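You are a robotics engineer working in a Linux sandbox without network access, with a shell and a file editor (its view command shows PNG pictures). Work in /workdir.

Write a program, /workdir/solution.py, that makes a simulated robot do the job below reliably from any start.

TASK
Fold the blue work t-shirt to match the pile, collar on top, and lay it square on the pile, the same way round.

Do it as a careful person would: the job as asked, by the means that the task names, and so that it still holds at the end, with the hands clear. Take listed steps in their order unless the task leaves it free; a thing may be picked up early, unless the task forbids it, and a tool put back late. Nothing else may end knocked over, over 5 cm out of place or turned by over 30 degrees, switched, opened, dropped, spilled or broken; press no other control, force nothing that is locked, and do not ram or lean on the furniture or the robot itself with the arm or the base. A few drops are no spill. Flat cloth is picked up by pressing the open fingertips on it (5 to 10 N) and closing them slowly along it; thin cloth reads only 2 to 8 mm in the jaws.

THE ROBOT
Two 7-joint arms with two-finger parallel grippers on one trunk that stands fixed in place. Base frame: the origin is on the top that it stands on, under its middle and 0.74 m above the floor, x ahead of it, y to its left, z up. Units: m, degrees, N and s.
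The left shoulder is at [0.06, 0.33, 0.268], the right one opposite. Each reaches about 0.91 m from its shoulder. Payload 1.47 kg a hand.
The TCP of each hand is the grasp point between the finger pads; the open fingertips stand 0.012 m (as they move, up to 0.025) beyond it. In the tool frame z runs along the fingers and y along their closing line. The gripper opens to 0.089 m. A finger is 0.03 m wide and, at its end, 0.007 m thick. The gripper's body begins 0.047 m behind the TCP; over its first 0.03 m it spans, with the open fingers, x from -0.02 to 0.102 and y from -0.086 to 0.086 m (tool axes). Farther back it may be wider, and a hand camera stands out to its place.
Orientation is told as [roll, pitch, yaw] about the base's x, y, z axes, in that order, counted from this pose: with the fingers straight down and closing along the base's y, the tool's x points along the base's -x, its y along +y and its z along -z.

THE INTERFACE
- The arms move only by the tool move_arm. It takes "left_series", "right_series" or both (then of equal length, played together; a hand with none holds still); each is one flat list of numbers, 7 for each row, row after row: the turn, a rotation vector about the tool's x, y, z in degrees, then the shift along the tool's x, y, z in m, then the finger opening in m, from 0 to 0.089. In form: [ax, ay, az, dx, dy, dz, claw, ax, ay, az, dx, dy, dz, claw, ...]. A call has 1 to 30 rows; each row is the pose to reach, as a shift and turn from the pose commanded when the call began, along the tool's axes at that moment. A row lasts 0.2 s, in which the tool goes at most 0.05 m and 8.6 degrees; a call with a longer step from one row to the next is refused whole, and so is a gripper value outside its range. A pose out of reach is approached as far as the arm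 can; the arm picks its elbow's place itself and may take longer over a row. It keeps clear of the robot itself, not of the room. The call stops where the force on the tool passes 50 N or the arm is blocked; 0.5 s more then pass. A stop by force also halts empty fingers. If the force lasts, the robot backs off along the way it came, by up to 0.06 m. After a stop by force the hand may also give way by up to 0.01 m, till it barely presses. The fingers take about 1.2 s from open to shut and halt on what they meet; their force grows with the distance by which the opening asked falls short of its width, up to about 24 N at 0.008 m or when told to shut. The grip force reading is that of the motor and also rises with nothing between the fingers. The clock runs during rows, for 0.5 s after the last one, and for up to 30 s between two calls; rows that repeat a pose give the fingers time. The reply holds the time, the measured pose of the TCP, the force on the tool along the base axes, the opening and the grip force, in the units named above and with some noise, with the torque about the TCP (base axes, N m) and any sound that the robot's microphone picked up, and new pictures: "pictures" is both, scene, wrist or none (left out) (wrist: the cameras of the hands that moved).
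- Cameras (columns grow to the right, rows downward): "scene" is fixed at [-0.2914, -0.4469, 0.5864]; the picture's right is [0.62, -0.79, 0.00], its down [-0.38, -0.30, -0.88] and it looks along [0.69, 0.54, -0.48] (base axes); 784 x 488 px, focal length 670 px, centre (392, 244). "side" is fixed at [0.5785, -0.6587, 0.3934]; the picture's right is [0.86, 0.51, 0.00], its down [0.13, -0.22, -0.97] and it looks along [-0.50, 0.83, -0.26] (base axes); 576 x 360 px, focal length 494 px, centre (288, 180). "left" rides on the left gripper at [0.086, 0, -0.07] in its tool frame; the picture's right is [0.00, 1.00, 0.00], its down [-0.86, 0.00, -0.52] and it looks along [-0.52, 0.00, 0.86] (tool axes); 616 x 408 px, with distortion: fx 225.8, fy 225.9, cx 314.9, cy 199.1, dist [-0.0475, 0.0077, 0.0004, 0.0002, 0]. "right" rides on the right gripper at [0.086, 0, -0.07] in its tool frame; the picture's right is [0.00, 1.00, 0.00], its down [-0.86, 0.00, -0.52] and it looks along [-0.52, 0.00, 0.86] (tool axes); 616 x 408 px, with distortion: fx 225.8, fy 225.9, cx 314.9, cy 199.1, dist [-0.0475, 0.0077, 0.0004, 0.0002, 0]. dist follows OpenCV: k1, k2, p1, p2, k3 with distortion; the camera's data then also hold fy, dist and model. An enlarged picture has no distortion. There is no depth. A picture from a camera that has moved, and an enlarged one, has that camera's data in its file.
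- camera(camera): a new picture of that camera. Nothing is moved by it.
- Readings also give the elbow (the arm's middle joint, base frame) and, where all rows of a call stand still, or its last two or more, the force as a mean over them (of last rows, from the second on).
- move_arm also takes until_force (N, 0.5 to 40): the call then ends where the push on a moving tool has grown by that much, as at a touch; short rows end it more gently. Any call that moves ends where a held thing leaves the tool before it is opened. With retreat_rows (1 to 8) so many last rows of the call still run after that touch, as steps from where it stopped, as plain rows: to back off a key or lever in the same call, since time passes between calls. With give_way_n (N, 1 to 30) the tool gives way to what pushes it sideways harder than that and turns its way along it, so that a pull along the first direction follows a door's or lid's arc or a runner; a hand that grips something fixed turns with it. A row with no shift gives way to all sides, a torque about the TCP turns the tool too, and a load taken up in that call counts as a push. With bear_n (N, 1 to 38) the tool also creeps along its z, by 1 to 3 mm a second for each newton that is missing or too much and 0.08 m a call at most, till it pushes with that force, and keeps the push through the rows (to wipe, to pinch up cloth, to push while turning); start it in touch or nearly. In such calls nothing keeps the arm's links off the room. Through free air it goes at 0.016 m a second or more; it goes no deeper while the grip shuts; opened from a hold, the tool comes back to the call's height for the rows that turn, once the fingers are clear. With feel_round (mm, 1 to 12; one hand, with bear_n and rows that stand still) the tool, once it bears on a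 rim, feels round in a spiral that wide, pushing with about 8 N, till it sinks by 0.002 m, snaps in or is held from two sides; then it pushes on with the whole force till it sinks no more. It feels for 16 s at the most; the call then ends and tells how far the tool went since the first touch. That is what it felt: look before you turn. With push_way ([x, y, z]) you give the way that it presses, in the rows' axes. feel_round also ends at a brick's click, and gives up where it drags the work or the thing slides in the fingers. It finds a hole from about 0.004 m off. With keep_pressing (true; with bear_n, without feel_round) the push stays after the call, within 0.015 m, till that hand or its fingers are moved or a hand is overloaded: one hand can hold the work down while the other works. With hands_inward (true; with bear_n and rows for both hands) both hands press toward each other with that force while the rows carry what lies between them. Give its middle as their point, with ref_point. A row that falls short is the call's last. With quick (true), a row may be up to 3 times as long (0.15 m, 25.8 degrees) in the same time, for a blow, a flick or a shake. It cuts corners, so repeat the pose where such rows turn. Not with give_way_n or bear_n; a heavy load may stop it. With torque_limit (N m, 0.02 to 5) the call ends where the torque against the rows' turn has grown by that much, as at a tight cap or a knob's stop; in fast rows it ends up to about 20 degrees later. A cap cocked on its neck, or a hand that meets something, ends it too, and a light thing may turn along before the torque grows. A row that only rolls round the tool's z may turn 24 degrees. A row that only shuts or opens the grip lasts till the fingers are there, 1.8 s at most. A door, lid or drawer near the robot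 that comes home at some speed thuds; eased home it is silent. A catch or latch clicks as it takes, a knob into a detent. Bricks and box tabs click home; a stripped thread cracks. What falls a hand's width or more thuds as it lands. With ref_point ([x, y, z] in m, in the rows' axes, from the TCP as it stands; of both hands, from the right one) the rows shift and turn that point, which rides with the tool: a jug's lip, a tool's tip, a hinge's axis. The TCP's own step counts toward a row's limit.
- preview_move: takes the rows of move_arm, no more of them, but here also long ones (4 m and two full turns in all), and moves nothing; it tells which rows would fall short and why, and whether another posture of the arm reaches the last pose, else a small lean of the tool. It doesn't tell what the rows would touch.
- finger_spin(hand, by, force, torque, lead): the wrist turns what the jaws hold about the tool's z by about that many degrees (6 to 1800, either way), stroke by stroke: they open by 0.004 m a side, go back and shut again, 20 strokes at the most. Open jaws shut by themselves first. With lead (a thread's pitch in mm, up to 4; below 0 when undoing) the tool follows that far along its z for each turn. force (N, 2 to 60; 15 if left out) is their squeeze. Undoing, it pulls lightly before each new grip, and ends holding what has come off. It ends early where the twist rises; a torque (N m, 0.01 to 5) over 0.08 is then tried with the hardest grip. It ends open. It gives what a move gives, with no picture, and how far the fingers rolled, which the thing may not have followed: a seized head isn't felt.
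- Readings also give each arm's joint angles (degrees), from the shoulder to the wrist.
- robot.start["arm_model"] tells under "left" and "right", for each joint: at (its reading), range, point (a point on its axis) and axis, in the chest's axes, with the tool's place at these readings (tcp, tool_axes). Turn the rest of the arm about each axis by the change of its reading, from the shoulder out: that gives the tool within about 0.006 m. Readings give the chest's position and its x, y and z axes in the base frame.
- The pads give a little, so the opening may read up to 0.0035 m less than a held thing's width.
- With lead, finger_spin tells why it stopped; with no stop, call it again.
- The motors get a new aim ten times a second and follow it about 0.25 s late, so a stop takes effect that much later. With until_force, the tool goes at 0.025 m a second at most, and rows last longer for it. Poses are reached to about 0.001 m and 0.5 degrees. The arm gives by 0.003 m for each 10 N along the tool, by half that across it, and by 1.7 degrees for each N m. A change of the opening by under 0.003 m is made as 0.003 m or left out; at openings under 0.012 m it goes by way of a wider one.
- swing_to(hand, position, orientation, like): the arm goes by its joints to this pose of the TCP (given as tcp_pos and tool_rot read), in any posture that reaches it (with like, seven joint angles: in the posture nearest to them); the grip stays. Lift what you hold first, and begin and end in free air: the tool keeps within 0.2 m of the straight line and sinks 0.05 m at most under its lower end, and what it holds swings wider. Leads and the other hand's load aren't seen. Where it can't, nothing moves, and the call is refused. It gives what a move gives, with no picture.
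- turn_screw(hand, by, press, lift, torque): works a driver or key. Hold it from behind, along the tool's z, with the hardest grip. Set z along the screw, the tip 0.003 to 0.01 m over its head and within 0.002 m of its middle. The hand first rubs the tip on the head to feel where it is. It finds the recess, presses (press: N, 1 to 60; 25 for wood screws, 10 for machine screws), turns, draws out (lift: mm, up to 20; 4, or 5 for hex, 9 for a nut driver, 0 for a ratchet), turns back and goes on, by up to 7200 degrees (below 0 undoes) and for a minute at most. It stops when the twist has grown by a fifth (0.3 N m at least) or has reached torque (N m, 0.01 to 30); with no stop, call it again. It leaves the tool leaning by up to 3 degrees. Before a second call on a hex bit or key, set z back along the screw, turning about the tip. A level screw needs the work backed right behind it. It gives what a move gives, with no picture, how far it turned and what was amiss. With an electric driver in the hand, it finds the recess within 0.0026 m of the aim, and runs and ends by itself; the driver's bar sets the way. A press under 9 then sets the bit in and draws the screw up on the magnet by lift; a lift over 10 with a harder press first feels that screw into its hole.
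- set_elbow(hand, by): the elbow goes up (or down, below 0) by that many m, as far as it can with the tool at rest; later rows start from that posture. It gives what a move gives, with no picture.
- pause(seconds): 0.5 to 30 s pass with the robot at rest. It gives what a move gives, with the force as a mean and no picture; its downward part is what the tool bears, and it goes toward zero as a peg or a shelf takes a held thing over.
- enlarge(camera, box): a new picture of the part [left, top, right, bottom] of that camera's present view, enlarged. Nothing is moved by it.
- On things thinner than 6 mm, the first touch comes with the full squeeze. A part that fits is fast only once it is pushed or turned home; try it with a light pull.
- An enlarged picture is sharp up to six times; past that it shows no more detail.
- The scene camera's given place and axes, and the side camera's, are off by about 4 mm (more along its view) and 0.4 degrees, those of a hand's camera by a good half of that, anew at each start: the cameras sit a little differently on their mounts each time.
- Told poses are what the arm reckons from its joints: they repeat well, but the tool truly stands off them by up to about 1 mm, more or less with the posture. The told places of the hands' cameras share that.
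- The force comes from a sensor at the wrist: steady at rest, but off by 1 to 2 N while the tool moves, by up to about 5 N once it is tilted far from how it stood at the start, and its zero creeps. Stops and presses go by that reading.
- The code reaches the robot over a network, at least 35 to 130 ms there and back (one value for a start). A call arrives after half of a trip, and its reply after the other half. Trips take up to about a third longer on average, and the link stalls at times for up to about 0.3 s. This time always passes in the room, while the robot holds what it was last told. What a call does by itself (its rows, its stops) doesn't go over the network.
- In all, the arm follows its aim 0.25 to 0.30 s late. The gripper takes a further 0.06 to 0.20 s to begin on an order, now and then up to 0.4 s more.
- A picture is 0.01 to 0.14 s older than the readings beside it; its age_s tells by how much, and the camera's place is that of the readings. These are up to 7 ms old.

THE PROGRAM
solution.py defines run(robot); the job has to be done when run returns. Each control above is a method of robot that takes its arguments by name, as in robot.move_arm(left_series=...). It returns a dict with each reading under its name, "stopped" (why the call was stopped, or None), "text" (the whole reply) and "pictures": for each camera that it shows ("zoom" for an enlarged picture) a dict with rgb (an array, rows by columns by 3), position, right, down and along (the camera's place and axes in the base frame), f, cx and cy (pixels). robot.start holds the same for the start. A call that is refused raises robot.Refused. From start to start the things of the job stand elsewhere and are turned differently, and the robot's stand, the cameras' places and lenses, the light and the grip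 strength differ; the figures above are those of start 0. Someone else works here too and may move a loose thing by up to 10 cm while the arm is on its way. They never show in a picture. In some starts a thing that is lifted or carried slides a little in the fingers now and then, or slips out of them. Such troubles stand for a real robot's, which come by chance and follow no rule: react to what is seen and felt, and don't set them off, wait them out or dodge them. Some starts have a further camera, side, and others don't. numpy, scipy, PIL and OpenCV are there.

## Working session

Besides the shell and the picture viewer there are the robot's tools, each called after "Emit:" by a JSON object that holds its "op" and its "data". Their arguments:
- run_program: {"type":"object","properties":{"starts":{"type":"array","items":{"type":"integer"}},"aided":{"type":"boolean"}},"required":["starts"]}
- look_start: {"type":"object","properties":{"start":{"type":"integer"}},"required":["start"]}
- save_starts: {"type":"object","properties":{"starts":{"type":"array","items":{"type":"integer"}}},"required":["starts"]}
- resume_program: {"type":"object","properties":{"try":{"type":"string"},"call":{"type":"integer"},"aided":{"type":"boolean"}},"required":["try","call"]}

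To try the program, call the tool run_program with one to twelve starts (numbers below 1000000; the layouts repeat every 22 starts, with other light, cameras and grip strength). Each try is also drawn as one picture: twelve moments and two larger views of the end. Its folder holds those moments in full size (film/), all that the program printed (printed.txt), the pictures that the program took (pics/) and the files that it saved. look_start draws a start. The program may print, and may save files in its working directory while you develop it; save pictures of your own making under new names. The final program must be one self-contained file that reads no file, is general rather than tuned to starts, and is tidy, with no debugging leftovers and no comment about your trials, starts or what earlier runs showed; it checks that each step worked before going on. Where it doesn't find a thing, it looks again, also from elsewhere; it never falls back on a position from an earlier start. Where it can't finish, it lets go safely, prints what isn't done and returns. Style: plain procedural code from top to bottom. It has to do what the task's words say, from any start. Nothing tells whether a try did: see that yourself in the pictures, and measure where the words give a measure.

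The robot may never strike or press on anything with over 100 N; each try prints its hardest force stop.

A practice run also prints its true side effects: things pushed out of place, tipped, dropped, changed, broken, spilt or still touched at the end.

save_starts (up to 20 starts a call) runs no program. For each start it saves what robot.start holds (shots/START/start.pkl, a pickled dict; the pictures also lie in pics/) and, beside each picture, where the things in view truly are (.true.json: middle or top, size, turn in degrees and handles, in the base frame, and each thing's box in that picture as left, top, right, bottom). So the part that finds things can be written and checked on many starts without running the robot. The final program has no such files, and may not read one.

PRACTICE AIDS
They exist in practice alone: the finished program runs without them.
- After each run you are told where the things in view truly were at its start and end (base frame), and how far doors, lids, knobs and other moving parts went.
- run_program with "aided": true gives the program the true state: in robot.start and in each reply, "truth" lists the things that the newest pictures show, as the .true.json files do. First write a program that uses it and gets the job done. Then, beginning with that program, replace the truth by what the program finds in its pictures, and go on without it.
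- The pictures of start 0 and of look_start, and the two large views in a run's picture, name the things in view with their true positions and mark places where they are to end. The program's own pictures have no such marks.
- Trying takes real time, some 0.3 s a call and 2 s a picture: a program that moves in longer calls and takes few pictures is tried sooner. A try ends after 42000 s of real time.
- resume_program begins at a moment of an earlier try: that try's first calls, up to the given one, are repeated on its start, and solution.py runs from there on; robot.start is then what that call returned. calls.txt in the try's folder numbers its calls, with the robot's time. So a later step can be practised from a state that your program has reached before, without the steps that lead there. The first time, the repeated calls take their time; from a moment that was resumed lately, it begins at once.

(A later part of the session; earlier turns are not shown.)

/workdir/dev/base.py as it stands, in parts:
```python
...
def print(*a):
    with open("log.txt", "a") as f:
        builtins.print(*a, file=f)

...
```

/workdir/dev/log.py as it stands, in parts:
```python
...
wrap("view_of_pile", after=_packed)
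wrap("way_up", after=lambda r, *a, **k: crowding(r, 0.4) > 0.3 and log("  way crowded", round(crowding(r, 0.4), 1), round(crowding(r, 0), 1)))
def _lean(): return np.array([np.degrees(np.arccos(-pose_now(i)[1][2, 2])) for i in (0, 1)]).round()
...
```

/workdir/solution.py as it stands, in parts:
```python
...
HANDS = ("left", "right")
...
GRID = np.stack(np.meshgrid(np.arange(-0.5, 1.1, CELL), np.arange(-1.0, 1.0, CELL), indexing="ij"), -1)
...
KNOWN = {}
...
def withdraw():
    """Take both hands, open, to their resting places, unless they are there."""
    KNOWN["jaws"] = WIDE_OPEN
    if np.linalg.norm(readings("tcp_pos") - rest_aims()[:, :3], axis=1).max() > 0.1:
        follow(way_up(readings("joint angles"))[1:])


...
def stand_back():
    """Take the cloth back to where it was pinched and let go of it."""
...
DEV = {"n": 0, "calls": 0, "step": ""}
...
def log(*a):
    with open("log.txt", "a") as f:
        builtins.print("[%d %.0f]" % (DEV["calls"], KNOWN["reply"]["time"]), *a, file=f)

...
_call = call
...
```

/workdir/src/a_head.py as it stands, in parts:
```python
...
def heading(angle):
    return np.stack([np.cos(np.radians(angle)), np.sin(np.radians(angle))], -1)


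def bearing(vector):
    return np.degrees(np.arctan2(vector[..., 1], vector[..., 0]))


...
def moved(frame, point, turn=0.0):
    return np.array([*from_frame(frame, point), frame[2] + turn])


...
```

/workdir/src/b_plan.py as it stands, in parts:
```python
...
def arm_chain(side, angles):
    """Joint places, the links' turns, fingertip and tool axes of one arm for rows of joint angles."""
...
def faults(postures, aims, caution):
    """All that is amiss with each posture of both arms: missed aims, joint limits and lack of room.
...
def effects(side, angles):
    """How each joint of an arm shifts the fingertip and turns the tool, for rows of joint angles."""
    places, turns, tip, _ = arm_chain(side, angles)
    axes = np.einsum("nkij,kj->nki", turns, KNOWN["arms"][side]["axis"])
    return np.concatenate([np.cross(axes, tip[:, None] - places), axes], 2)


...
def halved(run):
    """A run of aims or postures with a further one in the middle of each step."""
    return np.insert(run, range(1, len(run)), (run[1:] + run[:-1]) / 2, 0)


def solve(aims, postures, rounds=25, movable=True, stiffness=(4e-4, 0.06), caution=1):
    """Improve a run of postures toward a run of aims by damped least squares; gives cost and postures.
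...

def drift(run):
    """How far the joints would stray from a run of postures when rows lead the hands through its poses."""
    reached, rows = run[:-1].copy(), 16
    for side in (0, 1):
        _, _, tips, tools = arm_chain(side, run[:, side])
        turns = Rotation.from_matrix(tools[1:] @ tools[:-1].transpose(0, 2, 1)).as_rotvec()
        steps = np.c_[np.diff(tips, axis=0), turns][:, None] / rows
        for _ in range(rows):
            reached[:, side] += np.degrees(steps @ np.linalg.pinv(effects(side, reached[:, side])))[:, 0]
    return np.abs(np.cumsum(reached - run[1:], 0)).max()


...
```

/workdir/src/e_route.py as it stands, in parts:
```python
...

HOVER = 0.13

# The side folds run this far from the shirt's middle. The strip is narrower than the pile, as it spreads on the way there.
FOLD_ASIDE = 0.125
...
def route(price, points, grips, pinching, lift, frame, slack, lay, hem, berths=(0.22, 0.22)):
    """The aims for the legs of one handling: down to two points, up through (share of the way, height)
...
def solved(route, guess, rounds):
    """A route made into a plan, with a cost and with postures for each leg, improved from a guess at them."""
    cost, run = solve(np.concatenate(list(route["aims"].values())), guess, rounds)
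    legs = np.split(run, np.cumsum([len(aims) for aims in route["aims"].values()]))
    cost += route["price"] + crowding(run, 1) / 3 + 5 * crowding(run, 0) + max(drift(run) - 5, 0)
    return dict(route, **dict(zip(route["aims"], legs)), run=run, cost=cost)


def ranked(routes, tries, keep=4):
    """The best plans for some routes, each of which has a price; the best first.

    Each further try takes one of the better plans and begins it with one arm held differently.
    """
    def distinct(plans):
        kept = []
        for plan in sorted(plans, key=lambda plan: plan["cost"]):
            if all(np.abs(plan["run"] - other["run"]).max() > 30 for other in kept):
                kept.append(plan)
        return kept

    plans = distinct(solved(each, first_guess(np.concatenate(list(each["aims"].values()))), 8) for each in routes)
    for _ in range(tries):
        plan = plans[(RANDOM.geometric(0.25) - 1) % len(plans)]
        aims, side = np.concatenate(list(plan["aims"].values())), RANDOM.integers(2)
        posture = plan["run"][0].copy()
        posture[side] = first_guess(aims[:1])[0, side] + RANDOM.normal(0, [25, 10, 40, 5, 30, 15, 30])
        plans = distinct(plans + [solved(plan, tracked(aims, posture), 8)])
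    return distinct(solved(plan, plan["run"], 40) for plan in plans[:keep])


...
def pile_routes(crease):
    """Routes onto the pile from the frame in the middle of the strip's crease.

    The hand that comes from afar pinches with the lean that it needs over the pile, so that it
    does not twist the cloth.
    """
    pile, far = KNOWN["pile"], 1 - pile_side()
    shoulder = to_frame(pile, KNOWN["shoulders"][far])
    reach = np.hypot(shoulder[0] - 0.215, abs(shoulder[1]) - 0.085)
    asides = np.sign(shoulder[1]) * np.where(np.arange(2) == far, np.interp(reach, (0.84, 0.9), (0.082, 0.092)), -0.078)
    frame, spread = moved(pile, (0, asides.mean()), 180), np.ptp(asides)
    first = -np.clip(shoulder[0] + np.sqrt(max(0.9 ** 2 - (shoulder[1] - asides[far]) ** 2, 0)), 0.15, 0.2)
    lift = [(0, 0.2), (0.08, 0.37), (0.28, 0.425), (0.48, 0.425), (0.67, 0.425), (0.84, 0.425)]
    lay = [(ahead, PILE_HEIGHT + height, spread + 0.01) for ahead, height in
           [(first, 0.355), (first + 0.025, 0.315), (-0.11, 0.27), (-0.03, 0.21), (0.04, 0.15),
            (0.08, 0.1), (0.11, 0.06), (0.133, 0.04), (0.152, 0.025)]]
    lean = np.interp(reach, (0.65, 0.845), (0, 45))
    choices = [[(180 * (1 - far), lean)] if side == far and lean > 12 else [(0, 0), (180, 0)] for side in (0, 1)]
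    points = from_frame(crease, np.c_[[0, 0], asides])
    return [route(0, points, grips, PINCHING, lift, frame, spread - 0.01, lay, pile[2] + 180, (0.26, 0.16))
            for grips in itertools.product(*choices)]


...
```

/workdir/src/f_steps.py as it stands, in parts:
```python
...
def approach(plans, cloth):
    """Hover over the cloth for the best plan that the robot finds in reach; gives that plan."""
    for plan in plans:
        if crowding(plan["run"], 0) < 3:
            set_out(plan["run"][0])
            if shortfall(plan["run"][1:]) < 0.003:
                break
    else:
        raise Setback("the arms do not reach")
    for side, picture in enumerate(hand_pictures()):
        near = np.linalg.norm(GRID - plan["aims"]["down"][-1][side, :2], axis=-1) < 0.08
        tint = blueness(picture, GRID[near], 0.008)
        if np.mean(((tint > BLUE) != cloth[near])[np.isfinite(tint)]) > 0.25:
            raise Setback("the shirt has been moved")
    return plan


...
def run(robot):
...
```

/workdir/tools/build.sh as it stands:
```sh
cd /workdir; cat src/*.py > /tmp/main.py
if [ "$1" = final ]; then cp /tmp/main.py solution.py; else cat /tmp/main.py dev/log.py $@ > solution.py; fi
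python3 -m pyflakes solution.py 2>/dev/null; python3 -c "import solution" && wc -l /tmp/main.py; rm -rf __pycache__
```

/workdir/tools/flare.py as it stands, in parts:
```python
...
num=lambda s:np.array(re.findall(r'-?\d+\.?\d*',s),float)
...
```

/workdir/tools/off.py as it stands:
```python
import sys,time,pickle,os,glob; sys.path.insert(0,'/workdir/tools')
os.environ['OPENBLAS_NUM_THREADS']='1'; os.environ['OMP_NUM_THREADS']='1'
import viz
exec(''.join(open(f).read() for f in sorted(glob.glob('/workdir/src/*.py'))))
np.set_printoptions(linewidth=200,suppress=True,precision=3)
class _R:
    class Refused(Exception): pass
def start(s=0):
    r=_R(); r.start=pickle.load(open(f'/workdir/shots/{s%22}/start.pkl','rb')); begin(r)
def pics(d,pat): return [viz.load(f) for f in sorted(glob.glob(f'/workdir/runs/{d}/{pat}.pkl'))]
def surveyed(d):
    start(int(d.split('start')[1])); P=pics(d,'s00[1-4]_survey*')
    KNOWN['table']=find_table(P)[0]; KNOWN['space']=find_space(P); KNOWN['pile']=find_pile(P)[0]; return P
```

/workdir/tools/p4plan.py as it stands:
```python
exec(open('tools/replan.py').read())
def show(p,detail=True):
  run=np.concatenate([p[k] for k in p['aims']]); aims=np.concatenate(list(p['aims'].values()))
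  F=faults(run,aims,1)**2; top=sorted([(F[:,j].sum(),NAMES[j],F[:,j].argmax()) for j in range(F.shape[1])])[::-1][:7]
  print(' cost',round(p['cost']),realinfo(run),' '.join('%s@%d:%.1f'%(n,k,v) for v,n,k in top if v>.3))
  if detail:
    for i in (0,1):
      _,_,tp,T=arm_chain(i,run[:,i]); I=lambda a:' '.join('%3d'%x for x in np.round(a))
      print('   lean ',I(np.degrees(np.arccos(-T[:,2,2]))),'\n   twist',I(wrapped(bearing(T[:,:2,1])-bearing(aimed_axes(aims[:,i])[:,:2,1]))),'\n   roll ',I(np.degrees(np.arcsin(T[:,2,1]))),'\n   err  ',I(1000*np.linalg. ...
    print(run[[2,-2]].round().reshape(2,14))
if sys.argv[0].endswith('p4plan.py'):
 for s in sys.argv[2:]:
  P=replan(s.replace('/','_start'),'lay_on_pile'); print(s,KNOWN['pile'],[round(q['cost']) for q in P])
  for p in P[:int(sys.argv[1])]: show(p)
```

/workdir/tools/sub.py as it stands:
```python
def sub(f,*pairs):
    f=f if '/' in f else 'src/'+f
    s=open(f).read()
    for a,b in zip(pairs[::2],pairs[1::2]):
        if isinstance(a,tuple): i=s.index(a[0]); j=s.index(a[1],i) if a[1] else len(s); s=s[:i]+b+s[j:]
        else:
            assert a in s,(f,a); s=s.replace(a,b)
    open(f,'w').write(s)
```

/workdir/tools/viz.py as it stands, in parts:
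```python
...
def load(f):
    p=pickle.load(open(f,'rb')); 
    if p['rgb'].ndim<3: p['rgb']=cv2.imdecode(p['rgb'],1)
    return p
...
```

```bash
cd /workdir && cat tools/replan.py; python3 - <<'E'
import sys; sys.path.insert(0,'tools')
from sub import sub
sub('src/e_route.py',
('    reach = np.hypot(shoulder[0] - 0.215','    lift = [(0, 0.2), (0.08'),'''    beyond = abs(shoulder[1]) - np.sqrt(max(0.89 ** 2 - (abs(shoulder[0]) + 0.16) ** 2, 0))
    asides = np.sign(shoulder[1]) * np.where(np.arange(2) == far, np.clip(beyond, PIN_FAR, 0.092), -PIN_NEAR)
    frame, spread = moved(pile, (0, asides.mean()), 180), np.ptp(asides)
    first = -np.clip(shoulder[0] + np.sqrt(max(0.895 ** 2 - (shoulder[1] - asides[far]) ** 2, 0)), 0.15, 0.18)
''',
'lean = np.interp(reach, (0.65, 0.845), (0, 45))','lean = np.interp(beyond, (-0.1, 0.03), (25, 45))',
' if side == far and lean > 12 else',' if side == far else',
'HOVER = 0.13\n','HOVER = 0.13\nPIN_NEAR, PIN_FAR = 0.05, 0.06\n')
sub('tools/p4plan.py',"print('   lean ',I(np.degrees(np.arccos(-T[:,2,2])))","o=heading(bearing(aims[:,i,:2]-aims[:,1-i,:2])); print('   out  ',I(np.degrees(np.arctan2(-(T[:,:2,2]*o).sum(1),-T[:,2,2])))")
E
(timeout 560 python3 tools/p4plan.py 1 025/33 025/35 025/44 024/24 > /tmp/a.txt 2>&1 &) ; timeout 560 python3 tools/p4plan.py 1 025/61 025/43 024/32 025/38; sleep 10; cat /tmp/a.txt
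```

```text
# redo the planning of one step offline from a run's pictures: replan(run, step) -> plans
__name__='x'
exec(open('/workdir/tools/plantest.py').read())
class Got(Exception): pass
def restore(d,step):
    start(int(d.split('start')[1])); n=re.search(r'\[(\d+) \d+\] == '+step,open(f'runs/{d}/log.txt').read()).group(1)
    k,sp,_=pickle.load(open(f'runs/{d}/known_{n}.pk','rb')); KNOWN.update(k,space=np.float64(sp))
def replan(d,step):
    global overview,approach,measure_pile
    restore(d,step); fs=sorted(glob.glob(f'runs/{d}/s*_{step}_*T.pkl')); f,g=[(f,g) for f,g in zip(fs,fs[1:]) if 'leftT' in f and 'rightT' in g][0]
    overview=lambda look:[viz.load(f),viz.load(g)]; measure_pile=lambda:0
    def approach(plans,cloth): raise Got(plans)
    try: globals()[step]()
    except Got as e: return e.args[0]
def nearest(q):
    for i in (0,1):
        b=balls_of(i,q[None,i])[0]; D=np.linalg.norm(b[4:,None]-STAND_BALLS[:,:3],axis=-1)-RADII[4:,None]-STAND_BALLS[:,3]; a,c=np.unravel_index(D.argmin(),D.shape)
        E=np.linalg.norm(b[11:,None]-b[:5],axis=-1)-RADII[11:,None]-RADII[:5]; e,f=np.unravel_index(E.argmin(),E.shape)
        print('   ',HANDS[i],q[i].round(),'ball',a+4,b[a+4],'stand',STAND_BALLS[c],'%.3f'%D.min(),'self',e+11,f,'%.3f'%E.min())
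025/61 [0.249 0.574 4.251] [27, 27]
 cost 27 dq 2 hard 0.0 0.038 0.284 body 0.022 arms 0.022 Rlevel@18:3.4 Rtwist@9:1.3 Llevel@18:1.2 Rlean@9:1.1 Llean@17:1.0 Rreg@10:0.7 Rtwist@18:0.7
   out    -2   1   3  -1  -9  -8  -5  -4  -5  -7  -8  -3   2  13  22  23  23  24  24  24 
   twist   0   0   0   0   0   0   0   0   0   0   0   0   0   0   0  -1  -1  -1  -1  -7 
   roll    2   0   0   1   4   4   2   1   1   1   2   0   0  -2  -6  -9  -9  -9 -10 -24 
   err     1   0   0   0   0   0   0   0   0   1   0   0   0   0   0   0   0   0   0   7
   out    49  44  38  46  51  51  49  51  61  86  82  70  61  47  37  31  27  26  28  33 
   twist  -1   0   0   0   0   0   0   0   1  -9  -4  -1  -1   0   0   1   2   3   5   4 
   roll   -2   0   0   0  -5  -2   1   2   1  -3   0   1   1   0  -1  -3 -11 -19 -27 -26 
   err     1   0   0   1   1   0   0   0   0   2   1   0   0   0   0   0   0   1   2  15
[[ 36.  19.  -6. 129.   6.  36.  24.  46.  25.  27. 126. -77.  48. 133.]
 [ -5.  -8. -75. 139. -11.  69.  23.  63.  78.  53.  35. -20.  59. -13.]]
025/43 [   0.535   -0.442 -147.352] [9, 11]
 cost 9 dq 0 hard 0.0 0.064 0.232 body 0.081 arms 0.018 Llevel@9:0.6 Ltwist@10:0.5 Rreg@10:0.4 Lreg@2:0.3 Llean@9:0.3
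   out    50  50  48  55  49  43  40  41  48  68  65  59  54  49  47  46  46  47  47  51 
   twist   1   0   0  -1  -1   0   0  -1  -2  -4  -5  -1   0   0   0   0   0   0   0   1 
   roll    3   0   0   1   7   7   6   9  17   9   9   2   1   0  -1   0   0   0  -1  -2 
   err     1   0   0   1   0   0   0   0   1   0   0   0   0   0   0   0   0   0   0   2
   out    -1   2   4   1  -4   3  13  19  16   8   6   9   8   5   2   1   0   0  -1  -3 
   twist   0   0   0  -1   0   0   0   0   0   0   0   0   0   0   0   0   0   0   0   0 
   roll   -1   0   0  -2  -4  -4   0   4   6   4   4   1   1   1   0   0   0   0   0  -4 
   err     1   0   0   0   0   0   0   0   1   0   0   0   0   0   0   0   0   0   0   1
[[ 76.  22.  -3. 132. -50.  61. 152.  58.  33.  -7. 105.   6.  47.   9.]
 [ 35.  66.  21.  59. -21.  11.  -2.  19.  44. -36.  81.  26.  62.  36.]]
024/32 [   0.138   -0.572 -179.615] [41, 44, 51, 56]
 cost 41 dq 17 hard 40.3 0.025 0.161 body 0.024 arms 0.014 Llean@5:3.6 Rlevel@16:2.6 Lreg@6:1.6 Rreg@18:0.9 Rlean@2:0.6 Llean@1:0.5 Rtwist@13:0.4
   out    74  64  53  89 117 127 114  75  69  70  63  56  49  42  45  46  47  47  47  49 
   twist   4   0   0   2   1  -3   5   8  -3   1   0   0   0  -3  -2   0   0   0   1   0 
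   roll    2   0   0   0   4  -9 -13  -9   3   0   0   0  -1  -4  -4  -1  -1  -1  -1  -1 
   err     5   0   0   3   2   2   3   2   2   0   0   0   0   1   0   0   0   0   0   2
   out    -4  -3  -9 -14 -16  -7  -8 -15 -15 -13 -11  -3   8   8   7   8   4  -4  -6  -8 
   twist   0   0   0   0  -1   0   1   1   5   2   1   2  -1  -3  -3  -1  -1  -1   0   0 
   roll    3   0   0   2   7   2  -2  -6 -14   2   2  -4  -5 -11 -10 -11 -14 -13 -12  -1 
   err     1   0   0   1   1   1   2   2   4   0   0   0   0   0   0   0   0   0   0   1
[[  82.   -1.  -12.  171. -102.   50.  167.   71.   34.  -15.  107.    1.   35. -123.]
 [  57.   75.   36.   47.  -32.   20.  -10.   61. -108.  -67.  135.  -92.  132.  -80.]]
025/38 [   0.527   -0.392 -145.896] [24, 28, 39]
 cost 24 dq 6 hard 0.0 0.122 0.278 body 0.088 arms 0.015 Llean@1:2.9 Llean@1:1.0 Llean@1:0.8 Rlean@2:0.7 Rlevel@7:0.7 Lreg@5:0.7 Ltwist@9:0.6
   out    59  59  56  61  58  62  58  58  66  81  79  78  71  62  56  53  50  49  48  53 
   twist  -1   0   0   2   1   2   0  -2  -2  -6  -6  -2  -2   0   0   0   0   0   0   0 
   roll   -3   0   0  -3  -9  -1   5   3   5   3   3   2   2   1   0  -1  -1  -1  -1  -1 
   err     2   0   0   2   2   2   2   0   1   0   0   0   0   0   0   0   0   0   0   1
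   out     4  -4 -10  -8  -9 -14 -13   4  16  14  12  13  11   6   0  -5  -9 -10  -9  -9 
   twist   0   0   0   2   0   1   0   0   0  -1   0   0   0   0   0   0   0   0   0   0 
   roll   -1   0   0  -1 -14 -13 -25 -28 -16  -4  -3  -2  -1  -1  -1  -1  -1   0   0   5 
   err     3   0   0   2   3   2   3   2   1   0   0   0   0   0   0   0   0   0   0   1
[[  38.   39.  -20.  109.   53.   86. -159.   51.   12.    2.  138.    4.   40.   15.]
 [  43.   53.    8.   79.   36.    1.  -47.   29.   38.  -36.   93.   19.   51. -135.]]
025/33 [   0.58    -0.393 -141.724] [16, 20, 40]
 cost 16 dq 4 hard 0.0 0.130 0.064 body 0.026 arms 0.015 Llean@10:1.2 Lreg@5:0.6 Rlevel@9:0.6 Rreg@2:0.4 Rlean@2:0.4 Llean@9:0.4 Rlean@2:0.4
   out    55  53  54  62  58  57  55  57  61  74  75  71  66  59  55  53  53  52  51  56 
   twist  -1   0   0   1   2   0   0   0  -1  -5  -3  -2  -1   0   0   0   0   0   0   0 
   roll   -3   0   0   3   0   4  10  13  12   3   2   2   2   1   0  -1  -1  -1  -1  -1 
   err     2   0   0   1   1   1   2   2   2   0   0   0   0   0   0   0   0   0   0   1
   out    -8  -9 -10  -3   9   7  -3  -6 -10 -10 -11  -9 -12  -4  -2  -2  -3  -6  -7  -9 
   twist   0   0   0   3   3   1   1   1   1  -1  -1   0   0   0   0   0   0   0   0   0 
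   roll    0   0   0   3   6  10   8   4  -3  -9  -8  -3  -4  -4   0   0   0   0   0   3 
   err     3   0   0   2   1   1   2   1   1   0   0   0   0   0   0   0   0   0   0   1
[[  43.   37.  -19.  112.   56.   81. -156.  -42.  -50.   95.  143.   61.   64.  -28.]
 [  42.   59.    7.   70.   34.    0.  -43.   -1.   44.    2.   75.   -8.   58. -124.]]
025/35 [  0.366  -0.266 174.344] [28, 33, 33]
 cost 28 dq 4 hard 0.0 0.044 0.059 body 0.047 arms 0.009 Rlean@2:5.7 Llean@2:2.6 cross20@2:2.0 Rlevel@2:1.4 Rtwist@2:1.2 Rlean@2:1.2 Llean@2:0.7
   out     9   3   0  11  15  19  23  30  36  43  42  40  38  37  37  36  36  36  36  37 
   twist   1   0   0   3  -1  -1  -1  -1   1   0   0   0   0   0   0   0   0   0   0   0 
   roll    3   0   0  13   5   6   3  -1  -3  -1  -1   0   0   0   0   0   0   0   0  -4 
   err     5   1   1   3   1   1   1   0   1   0   0   0   0   0   0   0   0   0   0   1
   out    37  35  35  39  26  28  27  17  15   7   0   1   5   6   5   6   6   6   6   7 
   twist  -1  -2  -2  -2  -1   0   1   0   1   0   0   0   0   0   0   0   0   0   0   0 
   roll   -4  -1  -1 -11 -14  -1  10  12   7   9   7   8   4   1   0   0   0   0  -1  -6 
   err     4   1   1   3   1   1   1   1   1   0   0   0   0   0   0   0   0   0   0   1
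[[ -8. -21.  23. 174.  18.  27. -22.  40.  77.  24.  35.  10.  83.  67.]
 [ 20.  46.  31.  88.  15.  30. -69.  -0.   6.  -3. 132.  10.  42.  86.]]
025/44 [  0.185  -0.589 177.521] [12, 14, 17]
 cost 12 dq 2 hard 0.0 0.078 0.164 body 0.029 arms 0.017 Llevel@10:0.8 Lreg@2:0.5 Ltwist@10:0.5 Rreg@11:0.4
   out    51  46  43  51  51  47  46  50  56  60  57  49  44  41  41  42  44  48  51  52 
   twist   1   0   0   1   0  -1   2   1  -4  -4  -4  -1   0   0   0   0   0   0   1   0 
   roll    3   0   0  -1   4   3  -6   0  16  11  11   4   1   1   0   0   0  -1  -2  -2 
   err     1   0   0   1   1   0   1   0   2   1   1   0   0   0   0   0   0   0   0   2
   out    -4   1   7   2  -5   0   6   3   5   7   6  10  10   6   3   1  -1  -3  -4  -1 
   twist   0   0   0   0   0   0   1   0  -2   0   0   0   0   0   0   0   0   0   0   0 
   roll   -1   0   0   0   3   0   0  -1  -5  -4  -4  -3  -2   0   0   0  -1  -1  -1   5 
   err     1   0   0   0   0   1   1   0   1   0   0   0   0   0   0   0   0   0   0   3
[[  63.   16.   15.  140.  -79.   47.  145.   13.   18.   24.  131.   -5.   38. -137.]
 [  57.   82.   39.   35.  -18.   22.  -30.   -6.    0.  -42.  139.   -5.   39. -131.]]
024/24 [ 0.223  0.578 -5.67 ] [67, 76]
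 cost 67 dq 5 hard 0.0 0.037 0.052 body 0.018 arms 0.016 Rlevel@17:15.0 Rtwist@18:11.8 Rtwist@18:9.8 Llevel@18:2.0 Rlean@18:2.0 Rtip@18:1.6 Rlean@9:1.5
   out    -6  -9  -9  -5   7   3  -9 -10 -11 -13 -10  -2   7  19  21  21  20  20  20  21 
   twist   0   0   0   1   0   0  -1   0   0   1   0   0   0   0   0  -2  -2  -1  -1  -8 
   roll   -4   0   0   4   6  -4  -6  -2  -2  -1  -1   0   1   4   8  11  12  13  13  25 
   err     4   0   0   2   2   2   2   1   1   1   0   0   0   0   0   0   1   1   2   8
   out    50  53  53  60  60  61  61  61  66  82  77  70  65  59  45  41  48  56  59  58 
   twist   1   0   0  -1  -1   0   0   0   1  -3  -1   0   0   2   5   7  15  23  28  31 
   roll    0   0   0   5   9   4  -3  -4  -1   2   1   0   0  -4 -13 -27 -39 -44 -44 -45 
   err     2   0   0   1   1   1   2   2   1   2   0   0   0   0   0   1   3   3   6  19
[[  10.   11.   37.  142.   -5.   38.   27.   -4.   52.   38.   96.   13.   73. -132.]
 [   2.   -8.  -80.  139.  -20.   66. -160.   68.   84.   44.   35.   32.   39.  -46.]]
```

```bash
cd /workdir && cat > tools/resume.py <<'E'
# writes dev/x_resume.py with the known state of some tries at the start of a step: resume.py STEP 025/33 ...
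import sys,re,pickle,base64,zlib,numpy as np
step=sys.argv[1]; S={}
for s in sys.argv[2:]:
    d='runs/'+s.replace('/','_start'); n=re.search(r'\[(\d+) \d+\] == '+step,open(d+'/log.txt').read()).group(1)
    k,sp,_=pickle.load(open(f'{d}/known_{n}.pk','rb')); t=float(re.search(r'^%s (\S+)'%n,open(d+'/calls.txt').read(),re.M).group(1))
    S[t]=(k,np.int16(np.round(np.float64(sp[::4,::4])*2000))); print(d,'call',n,t)
open('dev/x_resume.py','w').write('''
import base64, zlib
STATES = pickle.loads(zlib.decompress(base64.b64decode(%r)))
def experiment(robot):
    k, sp = STATES[min(STATES, key=lambda t: abs(t - robot.start["time"]))]
    KNOWN.update(k, robot=robot, reply=robot.start, plan=None, space=ndimage.map_coordinates(sp / 2000., np.indices(GRID.shape[:2]) / 4, order=1, mode="nearest"))
    DEV["cams"] = ["scene", "side"]
    try: _call("camera", camera="side")
    except Exception: DEV["cams"] = ["scene"]
    steps = ["open_hem", "lay_flat", "fold_sides", "lay_on_pile", "check_pile"]
    try:
        for s in steps[steps.index(%r):]: globals()[s]()
    except Setback as e:
        print(e); stand_back(); withdraw()
'''%(base64.b64encode(zlib.compress(pickle.dumps(S))),step))
E
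python3 tools/resume.py lay_on_pile 025/33 025/43 025/61 025/35 025/38 025/44 && bash tools/build.sh dev/x_resume.py && ls -la solution.py
```

```text
runs/025_start33 call 82 227.5
runs/025_start43 call 80 227.2
runs/025_start61 call 80 219.4
runs/025_start35 call 78 228.0
runs/025_start38 call 82 223.3
runs/025_start44 call 82 230.4
1040 /tmp/main.py
-rw-r--r-- 1 agent agent 421350 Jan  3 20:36 solution.py
```

```bash
cd /workdir && python3 - <<'E'
import sys; sys.path.insert(0,'tools')
from sub import sub
sub('tools/resume.py',"""t=float(re.search(r'^%s (\\S+)'%n,open(d+'/calls.txt').read(),re.M).group(1))""",
"""L=open(d+'/log.txt').read(); t=tuple(map(float,re.findall(r'-?\\d+\\.?\\d*',re.findall(r'  at ([^\\n]*?) err',L[:L.index('== '+step)])[-1])))""",
'''abs(t - robot.start["time"])''','''np.abs(np.reshape(t, (2, 3)) - [robot.start[h + "_tcp_pos"] for h in HANDS])[:, :2].sum()''')
E
python3 tools/resume.py lay_on_pile 025/33 025/43 025/61 025/35 && bash tools/build.sh dev/x_resume.py && ls -la solution.py
```

```text
runs/025_start33 call 82 (0.033, 0.166, 0.113, 0.37, -0.311, 0.116)
runs/025_start43 call 80 (0.108, 0.198, 0.112, 0.485, -0.248, 0.117)
runs/025_start61 call 80 (0.305, 0.378, 0.112, 0.306, -0.206, 0.115)
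runs/025_start35 call 78 (0.547, 0.478, 0.118, 0.35, -0.063, 0.117)
1040 /tmp/main.py
-rw-r--r-- 1 agent agent 299527 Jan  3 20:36 solution.py
```

Emit:
{"op": "resume_program", "data": {"try": "025_start33", "call": 82, "aided": true}}

```text
start 33: the program ran to its end; ended at 341 s after 43 calls; force stops 0; side effects: none; picture: runs/026_start33/film.png
truly, at the start (base frame, m): blue work t-shirt middle [0.277, 0.023, 0.019], its own corners (two of the hem, then the upper outer ends) [[0.437, -0.15, 0.002], [0.125, 0.192, 0.001], [0.034, 0.2, 0.019], [0.487, -0.193, 0.016]], the middle of its top edge [0.2, -0.002, 0.041], 29% lying open; folded work t-shirt middle [0.582, -0.393, 0.049], turned 129.0 degrees; folded work t-shirt middle [0.567, -0.391, 0.029], turned 130.0 degrees
truly, at the end (base frame, m): blue work t-shirt middle [0.59, -0.379, 0.073], its own corners (two of the hem, then the upper outer ends) [[0.522, -0.52, 0.069], [0.484, -0.421, 0.075], [0.514, -0.414, 0.072], [0.495, -0.39, 0.093]], the middle of its top edge [0.451, -0.504, 0.061], 28% lying open
```

```bash
ls /workdir/runs | tail -3
```

```text
025_start44
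025_start61
026_start33
```

```bash
cd /workdir; grep -E '==|END|pinched|taut|PRINT' runs/026_start33/log.txt; python3 tools/flare.py '025*33,026*'; python3 tools/trace.py '025*33,026*'; python3 tools/packs.py '025*33,026*' 440 2 1
```

```text
[0 228] == lay_on_pile () wall 0
[18 295]  pinched [ 0.334 -0.017  0.015] [ 0.258 -0.065  0.007] [6.8 8.1]
[21 306]  taut 0.102 -> 0.122 lean [77. 13.] w [6.5 6.8] dF [0.6 0.8]
[29 319] == check_pile () wall 534
[42 341] END wall 555
025_33 held wall [123 125 124 125] p  78 w 7.7 pack [132 143 162] flare  36 cuff [108 -85] -> [156  10] hem 28 -> 97
       laid far  [134 130 125 119] p  66 w 7.7 pack [138 146 148] flare  29 cuff [ 97 -82] -> [150   0] hem 31 -> 59
runs/025_start33
   strip  N  346   10   2 | h0 -311   19  11 | h1 -307  -41   2 | c2  207   79   1 | c3  219  -89   7 | C    43   -7   7
   _z42   N  234   11  87 | h0  193   95 101 | h1  203  -39 117 | c2  188   16 165 | c3  223   17 163 | C   201    5 265
   _z27   N  193    2  13 | h0  174   85  61 | h1  140  -64  61 | c2  116   -1  63 | c3  135    4  64 | C    74   -5 139
   pack   N  162  -11  61 | h0  129   77  62 | h1  110  -79  63 | c2   80  -18  64 | c3   86   -8  79 | C   -16  -12  73
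runs/026_start33
   strip  N  346   17   2 | h0 -310   13  11 | h1 -305  -47   2 | c2  206   83   1 | c3  222  -85   7 | C    44   -7   7
   _z42   N  230   23  85 | h0  190   58 113 | h1  143  -19 122 | c2  151    8 173 | c3  206  -46 189 | C   183    9 266
   _z27   N  196   20  17 | h0  155   69  63 | h1  113  -33  60 | c2   93  -19  77 | c3  125  -49  85 | C    71   -1 141
   pack   N  171    9  61 | h0  125   65  69 | h1   94  -36  75 | c2   66  -23  72 | c3   66  -54  93 | C   -15   -4  73Traceback (most recent call last):
  File "/workdir/tools/flare.py", line 15, in <module>
    h=num(re.findall(r'  at ([^\n]*?) err',L[:L.index('== lay_on_pile')])[-1]).reshape(2,3); held=np.sign(to_frame(F,h)[:,1].mean())
          ~~~~~~~~~~~~~~~~~~~~~~~~~~~~~~~~~~~~~~~~~~~~~~~~~~~~~~~~~~~~~~~^^^^
IndexError: list index out of range
```

View /workdir/view/a.jpg

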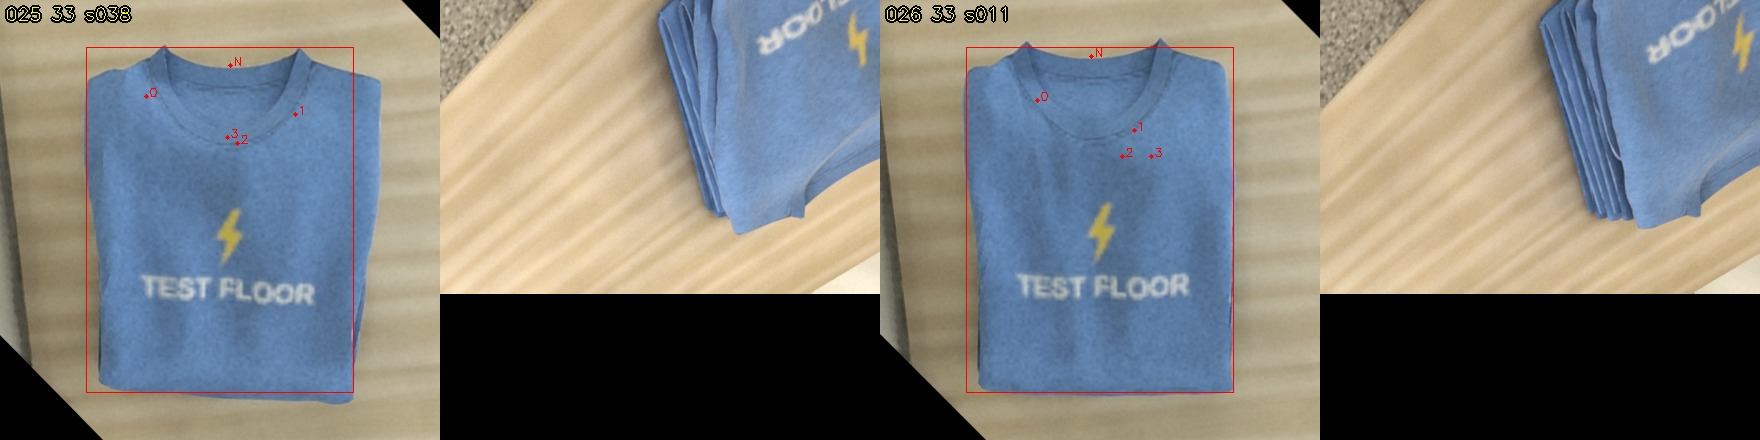

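```bash
cd /workdir
python3 - <<'E'
import sys; sys.path.insert(0,'tools')
from sub import sub
for f in ('tools/flare.py','tools/strips.py'):
    sub(f,"h=num(re.findall(r'  at ([^\\n]*?) err',L[:L.index('== lay_on_pile')])[-1])","h=num((['0 '*6]+re.findall(r'  at ([^\\n]*?) err',L[:L.index('== lay_on_pile')]))[-1])")
E
(python3 tools/plantest.py 34 10,0,6,2,7,17,3,4,8,13,14 > /tmp/a.txt 2>&1 &) ; timeout 575 python3 tools/plantest.py 34 5,1,9,12,18,19,21,15,16,20 > /tmp/b.txt 2>&1; cat /tmp/a.txt /tmp/b.txt | cut -c1-230
```

```text
10 ('A', 0.142, -0.569, 91)
   strips ([0.36, -0.13, 90.0], 4, 18) ([0.26, 0.04, 70.0], 8, 15) ([0.36, 0.13, -90.0], 4, 83) ([0.26, -0.04, -70.0], 8, 17)
  P3 21s [33, 34, 34, 34] price 22 [  0.358  -0.088 180.   ] err 0.000 dq 2 hard 0.0 0.338 0.150 body 0.061 arms 0.047 
  P4 39s [44, 44, 47] price 0 [ 0.142 -0.564  1.   ] err 0.001 dq 6 hard 0.0 0.033 0.152 body 0.022 arms 0.010 Rlevel@12:7 cross20@1:3
0 ('A', 0.188, -0.59, 87)
   strips ([0.35, -0.15, 90.0], 4, 17) ([0.26, 0.04, 70.0], 8, 16) ([0.36, 0.13, -90.0], 4, 19) ([0.26, -0.04, -70.0], 8, 16)
  P3 22s [31, 31, 33, 33] price 21 [  0.352  -0.106 180.   ] err 0.000 dq 2 hard 0.0 0.295 0.164 body 0.061 arms 0.048 
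  P4 38s [25, 31] price 0 [  0.189  -0.571 357.   ] err 0.001 dq 8 hard 2.5 0.032 0.164 body 0.044 arms 0.014 
6 ('A', 0.192, -0.576, 84)
   strips ([0.36, -0.14, 90.0], 4, 16) ([0.26, 0.04, 70.0], 8, 13) ([0.36, 0.13, -90.0], 4, 16) ([0.26, -0.04, -70.0], 8, 12)
  P3 24s [29, 29, 30, 30] price 20 [   0.358    0.092 -180.   ] err 0.000 dq 1 hard 0.0 0.227 0.067 body 0.062 arms 0.059 
  P4 37s [20, 22, 30] price 0 [  0.194  -0.558 354.   ] err 0.000 dq 7 hard 0.0 0.078 0.147 body 0.031 arms 0.018 
2 ('C', 0.234, 0.57, -94)
   strips ([0.42, -0.02, 85.0], 3, 27) ([0.34, 0.03, 65.0], 4, 10) ([0.41, 0.11, -90.0], 3, 9) ([0.39, 0.09, -110.0], 4, 10)
  P3 23s [22, 22, 22, 22] price 12 [   0.406    0.068 -180.   ] err 0.001 dq 2 hard 0.0 0.239 0.047 body 0.070 arms 0.042 
  P4 39s [39] price 0 [  0.234   0.564 176.   ] err 0.004 dq 2 hard 0.0 0.036 0.283 body 0.023 arms 0.018 Rlevel@18:9 Rtwist@18:4 Rtwist@18:4
7 ('C', 0.22, 0.58, -90)
   strips ([0.42, -0.02, 85.0], 3, 17) ([0.34, 0.05, 65.0], 4, 10) ([0.4, 0.13, -90.0], 3, 9) ([0.39, 0.11, -110.0], 4, 10)
  P3 24s [22, 22, 22, 22] price 11 [   0.4      0.092 -180.   ] err 0.000 dq 1 hard 0.0 0.232 0.049 body 0.080 arms 0.041 
  P4 40s [43, 45] price 0 [  0.22    0.565 180.   ] err 0.003 dq 1 hard 0.0 0.036 0.310 body 0.020 arms 0.023 Rlevel@18:8 Rtwist@18:6 Rtwist@18:4 Llevel@18:3
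17 ('C', 0.26, 0.58, -87)
   strips ([0.42, -0.02, 85.0], 3, 23) ([0.34, 0.05, 65.0], 3, 12) ([0.4, 0.13, -90.0], 3, 12) ([0.38, 0.11, -110.0], 4, 13)
  P3 25s [24, 25, 25, 25] price 16 [  0.358   0.086 155.   ] err 0.000 dq 0 hard 0.0 0.301 0.207 body 0.050 arms 0.029 
  P4 38s [28, 35] price 0 [  0.261   0.559 183.   ] err 0.004 dq 4 hard 0.0 0.036 0.062 body 0.027 arms 0.017 Rlevel@18:3
5 ('B', 0.547, -0.457, 142)
   strips ([0.37, -0.01, 125.0], 14, 41) ([0.26, -0.09, 105.0], 18, 32) ([0.25, -0.01, -70.0], 13, 32) ([0.35, 0.1, -45.0], 16, 24)
  P3 22s [55, 55, 56, 56] price 40 [ 0.382  0.068 45.   ] err 0.002 dq 3 hard 0.0 0.316 0.217 body 0.013 arms 0.058 
  P4 38s [37, 37, 38] price 0 [ 0.53  -0.444 52.   ] err 0.012 dq 1 hard 0.0 0.075 0.219 body 0.077 arms 0.024 Ltip@9:6 Llean@9:3 Lreg@9:3 Ltwist@9:2
1 ('B', 0.596, -0.427, 127)
   strips ([0.34, -0.07, 125.0], 8, 13) ([0.39, -0.01, 145.0], 14, 12) ([0.28, -0.0, -55.0], 9, 7) ([0.26, -0.02, -75.0], 11, 10)
  P3 22s [35, 35, 35, 35] price 21 [ 0.268 -0.058 15.   ] err 0.001 dq 1 hard 0.0 0.359 0.113 body 0.016 arms 0.085 
  P4 38s [14, 15] price 0 [ 0.593 -0.423 37.   ] err 0.001 dq 0 hard 0.0 0.053 0.219 body 0.020 arms 0.017 
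9 ('B', 0.641, -0.33, 134)
   strips ([0.29, -0.22, 85.0], 10, 53) ([0.33, -0.03, 135.0], 17, 25) ([0.26, -0.15, -85.0], 7, 7) ([0.32, -0.19, -105.0], 11, 5)
  P3 24s [28, 28, 30, 30] price 14 [ 0.262 -0.19   5.   ] err 0.000 dq 2 hard 0.0 0.249 0.080 body 0.024 arms 0.111 Rlevel@14:2
  P4 38s [9, 11] price 0 [ 0.638 -0.326 44.   ] err 0.001 dq 3 hard 0.0 0.104 0.218 body 0.061 arms 0.018 
12 ('B', 0.559, -0.438, 128)
   strips ([0.37, -0.02, 125.0], 10, 16) ([0.38, 0.0, 145.0], 17, 20) ([0.28, 0.01, -55.0], 11, 9) ([0.25, -0.01, -75.0], 14, 13)
  P3 24s [35, 35, 37, 40] price 20 [ 0.298 -0.022 35.   ] err 0.001 dq 2 hard 0.0 0.343 0.146 body 0.011 arms 0.085 
  P4 39s [12, 12, 14] price 0 [ 0.556 -0.434 38.   ] err 0.001 dq 1 hard 0.0 0.072 0.217 body 0.038 arms 0.018 
18 ('B', 0.578, -0.427, 131)
   strips ([0.34, -0.05, 130.0], 10, 22) ([0.27, -0.08, 110.0], 14, 18) ([0.26, -0.0, -65.0], 11, 10) ([0.29, 0.02, -45.0], 13, 10)
  P3 23s [37, 37] price 23 [ 0.316 -0.004 45.   ] err 0.000 dq 2 hard 0.0 0.310 0.166 body 0.016 arms 0.072 
  P4 39s [13, 17, 18] price 0 [ 0.574 -0.423 41.   ] err 0.002 dq 1 hard 0.0 0.073 0.218 body 0.065 arms 0.018 
19 ('B', 0.563, -0.407, 139)
   strips ([0.33, -0.03, 135.0], 20, 28) ([0.27, -0.06, 115.0], 24, 20) ([0.24, 0.0, -70.0], 18, 18) ([0.25, 0.03, -50.0], 24, 13)
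  P3 24s [62, 63, 64] price 37 [   0.28    -0.004 -140.   ] err 0.003 dq 9 hard 0.0 0.376 0.136 body 0.014 arms 0.021 Rlean@2:2
  P4 38s [15, 16, 18] price 0 [ 0.559 -0.403 49.   ] err 0.005 dq 1 hard 0.0 0.096 0.217 body 0.025 arms 0.018 
```

```bash
cd /workdir && pkill -f plantest; python3 - <<'E'
import sys; sys.path.insert(0,'tools')
from sub import sub
sub('src/b_plan.py',('def drift(run):',None),'''def as_followed(run):
    """The postures, four to a step, that the arms take when rows lead the hands through the poses of a run."""
    marks = np.arange(len(run))
    rows = halved(halved(marks * 1.0))
    taken = np.repeat(run[:1], len(rows), 0)
    for side in (0, 1):
        _, _, tips, tools = arm_chain(side, run[:, side])
        tips, tools = halved(halved(tips)), Slerp(marks, Rotation.from_matrix(tools))(rows).as_matrix()
        angles = run[:1, side]
        for row in range(1, len(rows)):
            _, _, tip, tool = arm_chain(side, angles)
            step = np.r_[tips[row] - tip[0], Rotation.from_matrix(tools[row] @ tool[0].T).as_rotvec()]
            effect = effects(side, angles)[0]
            angles = angles + np.degrees(effect @ np.linalg.solve(effect.T @ effect + 1e-4 * np.eye(6), step))
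            taken[row, side] = angles
    return taken


def crowding(postures, caution):
    """The worst lack of room in any of some postures."""
    return (faults(postures, np.zeros((len(postures), 2, 10)), caution) ** 2).sum(1).max()


''')
sub('src/e_route.py',('    cost += route["price"]','def ranked'),'''    taken = as_followed(run)
    clash, drift = crowding(taken, 0), np.abs(taken[::4] - run).max()
    cost += route["price"] + crowding(taken, 1) / 3 + 5 * clash + max(drift - 5, 0) / 2
    return dict(route, **dict(zip(route["aims"], legs)), run=run, cost=cost, clash=clash)


''')
sub('src/f_steps.py','crowding(plan["run"], 0) < 3','plan["clash"] < 3')
sub('dev/log.py','crowding(r, 0.4) > 0.3 and log("  way crowded", round(crowding(r, 0.4), 1), round(crowding(r, 0), 1))','crowding(as_followed(r), 0.4) > 0.3 and log("  way crowded", round(crowding(as_followed(r), 0.4), 1), round(crowding(as_followed(r), 0), 1))')
E
(python3 tools/plantest.py 34 10,0,2,3 > /tmp/a.txt 2>&1 &) ; timeout 575 python3 tools/plantest.py 1234 5,16,13 > /tmp/b.txt 2>&1; cat /tmp/a.txt /tmp/b.txt | cut -c1-230
```

```text
10 ('A', 0.142, -0.569, 91)
   strips ([0.36, -0.13, 90.0], 4, 11) ([0.26, 0.04, 70.0], 8, 13) ([0.36, 0.13, -90.0], 4, 31) ([0.26, -0.04, -70.0], 8, 20)
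  P3 24s [27, 27, 27, 27] price 15 [  0.358  -0.088 180.   ] err 0.000 dq 2 hard 0.0 0.338 0.150 body 0.061 arms 0.047 
  P4 41s [44, 47, 252] price 0 [ 0.142 -0.564  1.   ] err 0.001 dq 8 hard 0.0 0.032 0.151 body 0.021 arms 0.009 Rlevel@12:9 cross20@1:3 Ltwist@9:3 Rtwist@12:2
0 ('A', 0.188, -0.59, 87)
   strips ([0.35, -0.15, 90.0], 4, 13) ([0.26, 0.04, 70.0], 8, 12) ([0.36, 0.13, -90.0], 4, 27) ([0.26, -0.04, -70.0], 8, 17)
  P3 25s [28, 28, 29] price 17 [  0.352  -0.106 180.   ] err 0.000 dq 3 hard 0.0 0.295 0.167 body 0.057 arms 0.042 
  P4 39s [21, 26] price 0 [  0.189  -0.571 357.   ] err 0.001 dq 3 hard 0.0 0.036 0.159 body 0.036 arms 0.014 
2 ('C', 0.234, 0.57, -94)
   strips ([0.42, -0.02, 85.0], 3, 16) ([0.34, 0.03, 65.0], 4, 9) ([0.41, 0.11, -90.0], 3, 7) ([0.39, 0.09, -110.0], 4, 7)
  P3 24s [20, 20, 20, 20] price 10 [0.406 0.068 0.   ] err 0.000 dq 0 hard 0.0 0.328 0.065 body 0.056 arms 0.076 
  P4 40s [38] price 0 [  0.234   0.564 176.   ] err 0.003 dq 2 hard 0.0 0.036 0.295 body 0.023 arms 0.018 Rlevel@18:9 Rtwist@18:4 Rtwist@18:4
3 ('D', 0.36, -0.25, 96)
   strips ([0.4, 0.21, 95.0], 3, 51) ([0.37, 0.23, 75.0], 5, 51) ([0.4, 0.3, -90.0], 4, 292) ([0.37, 0.29, -110.0], 6, 35)
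  P3 22s [48, 48, 64, 64] price 41 [  0.352   0.248 -20.   ] err 0.000 dq 0 hard 0.0 0.036 0.111 body 0.096 arms 0.046 
5 ('B', 0.547, -0.457, 142)
  P1 18s [29, 32, 33] price 9 [  0.43    0.008 210.   ] err 0.002 dq 2 hard 0.0 0.286 0.211 body 0.016 arms 0.189 Llean@1:2
  P2 14s [17] price 4 [ 0.196 -0.16  45.   ] err 0.000 dq 3 hard 0.0 0.380 0.224 body 0.056 arms 0.177 
   strips ([0.37, -0.01, 125.0], 14, 34) ([0.26, -0.09, 105.0], 18, 89) ([0.25, -0.01, -70.0], 13, 31) ([0.35, 0.1, -45.0], 16, 23)
  P3 25s [56, 56, 57, 57] price 39 [   0.382    0.068 -135.   ] err 0.001 dq 1 hard 0.0 0.390 0.212 body 0.021 arms 0.032 
  P4 41s [31, 35, 37, 37] price 0 [ 0.53  -0.444 52.   ] err 0.012 dq 2 hard 0.0 0.094 0.228 body 0.079 arms 0.018 Ltip@9:6 Ltwist@9:3 Ltwist@9:2
16 ('b', 0.528, -0.394, 124)
  P1 18s [47, 48, 52, 54] price 31 [  0.406   0.074 225.   ] err 0.001 dq 1 hard 0.0 0.270 0.190 body 0.024 arms 0.205 Llean@2:2
  P2 12s [29, 32, 33, 36] price 14 [ 0.172 -0.166 45.   ] err 0.000 dq 3 hard 0.0 0.341 0.288 body 0.029 arms 0.162 
   strips ([0.33, -0.01, 125.0], 25, 19) ([0.3, 0.07, -50.0], 30, 5) ([0.23, 0.03, -70.0], 36, 17)
  P3 23s [59, 63, 66] price 44 [  0.304   0.02  215.   ] err 0.002 dq 1 hard 0.0 0.283 0.286 body 0.016 arms 0.016 
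  P4 40s [26, 28, 29, 30] price 0 [ 0.525 -0.39  34.   ] err 0.000 dq 11 hard 0.0 0.090 0.277 body 0.113 arms 0.016 Llean@9:3
13 ('D', 0.36, -0.25, 83)
  P1 18s [9, 10, 10, 11] price 2 [  0.466   0.236 175.   ] err 0.000 dq 0 hard 0.0 0.036 0.131 body 0.111 arms 0.163 
  P2 12s [12, 14, 16, 17] price 3 [0.16  0.296 0.   ] err 0.000 dq 3 hard 0.0 0.105 0.071 body 0.103 arms 0.153 
   strips ([0.4, 0.22, 95.0], 3, 25) ([0.37, 0.22, 75.0], 5, 28) ([0.42, 0.29, -90.0], 4, 49) ([0.37, 0.3, -110.0], 6, 48)
  P3 22s [39, 39, 42, 43] price 28 [  0.394   0.26  185.   ] err 0.000 dq 4 hard 0.0 0.077 0.051 body 0.017 arms 0.054 
  P4 37s [133] price 0 [  0.361  -0.245 353.   ] err 0.005 dq 1 hard 0.0 0.032 0.182 body 0.093 arms 0.008 Rlevel@15:30 Rtwist@13:23 Rtwist@11:20 Llean@10:17
```

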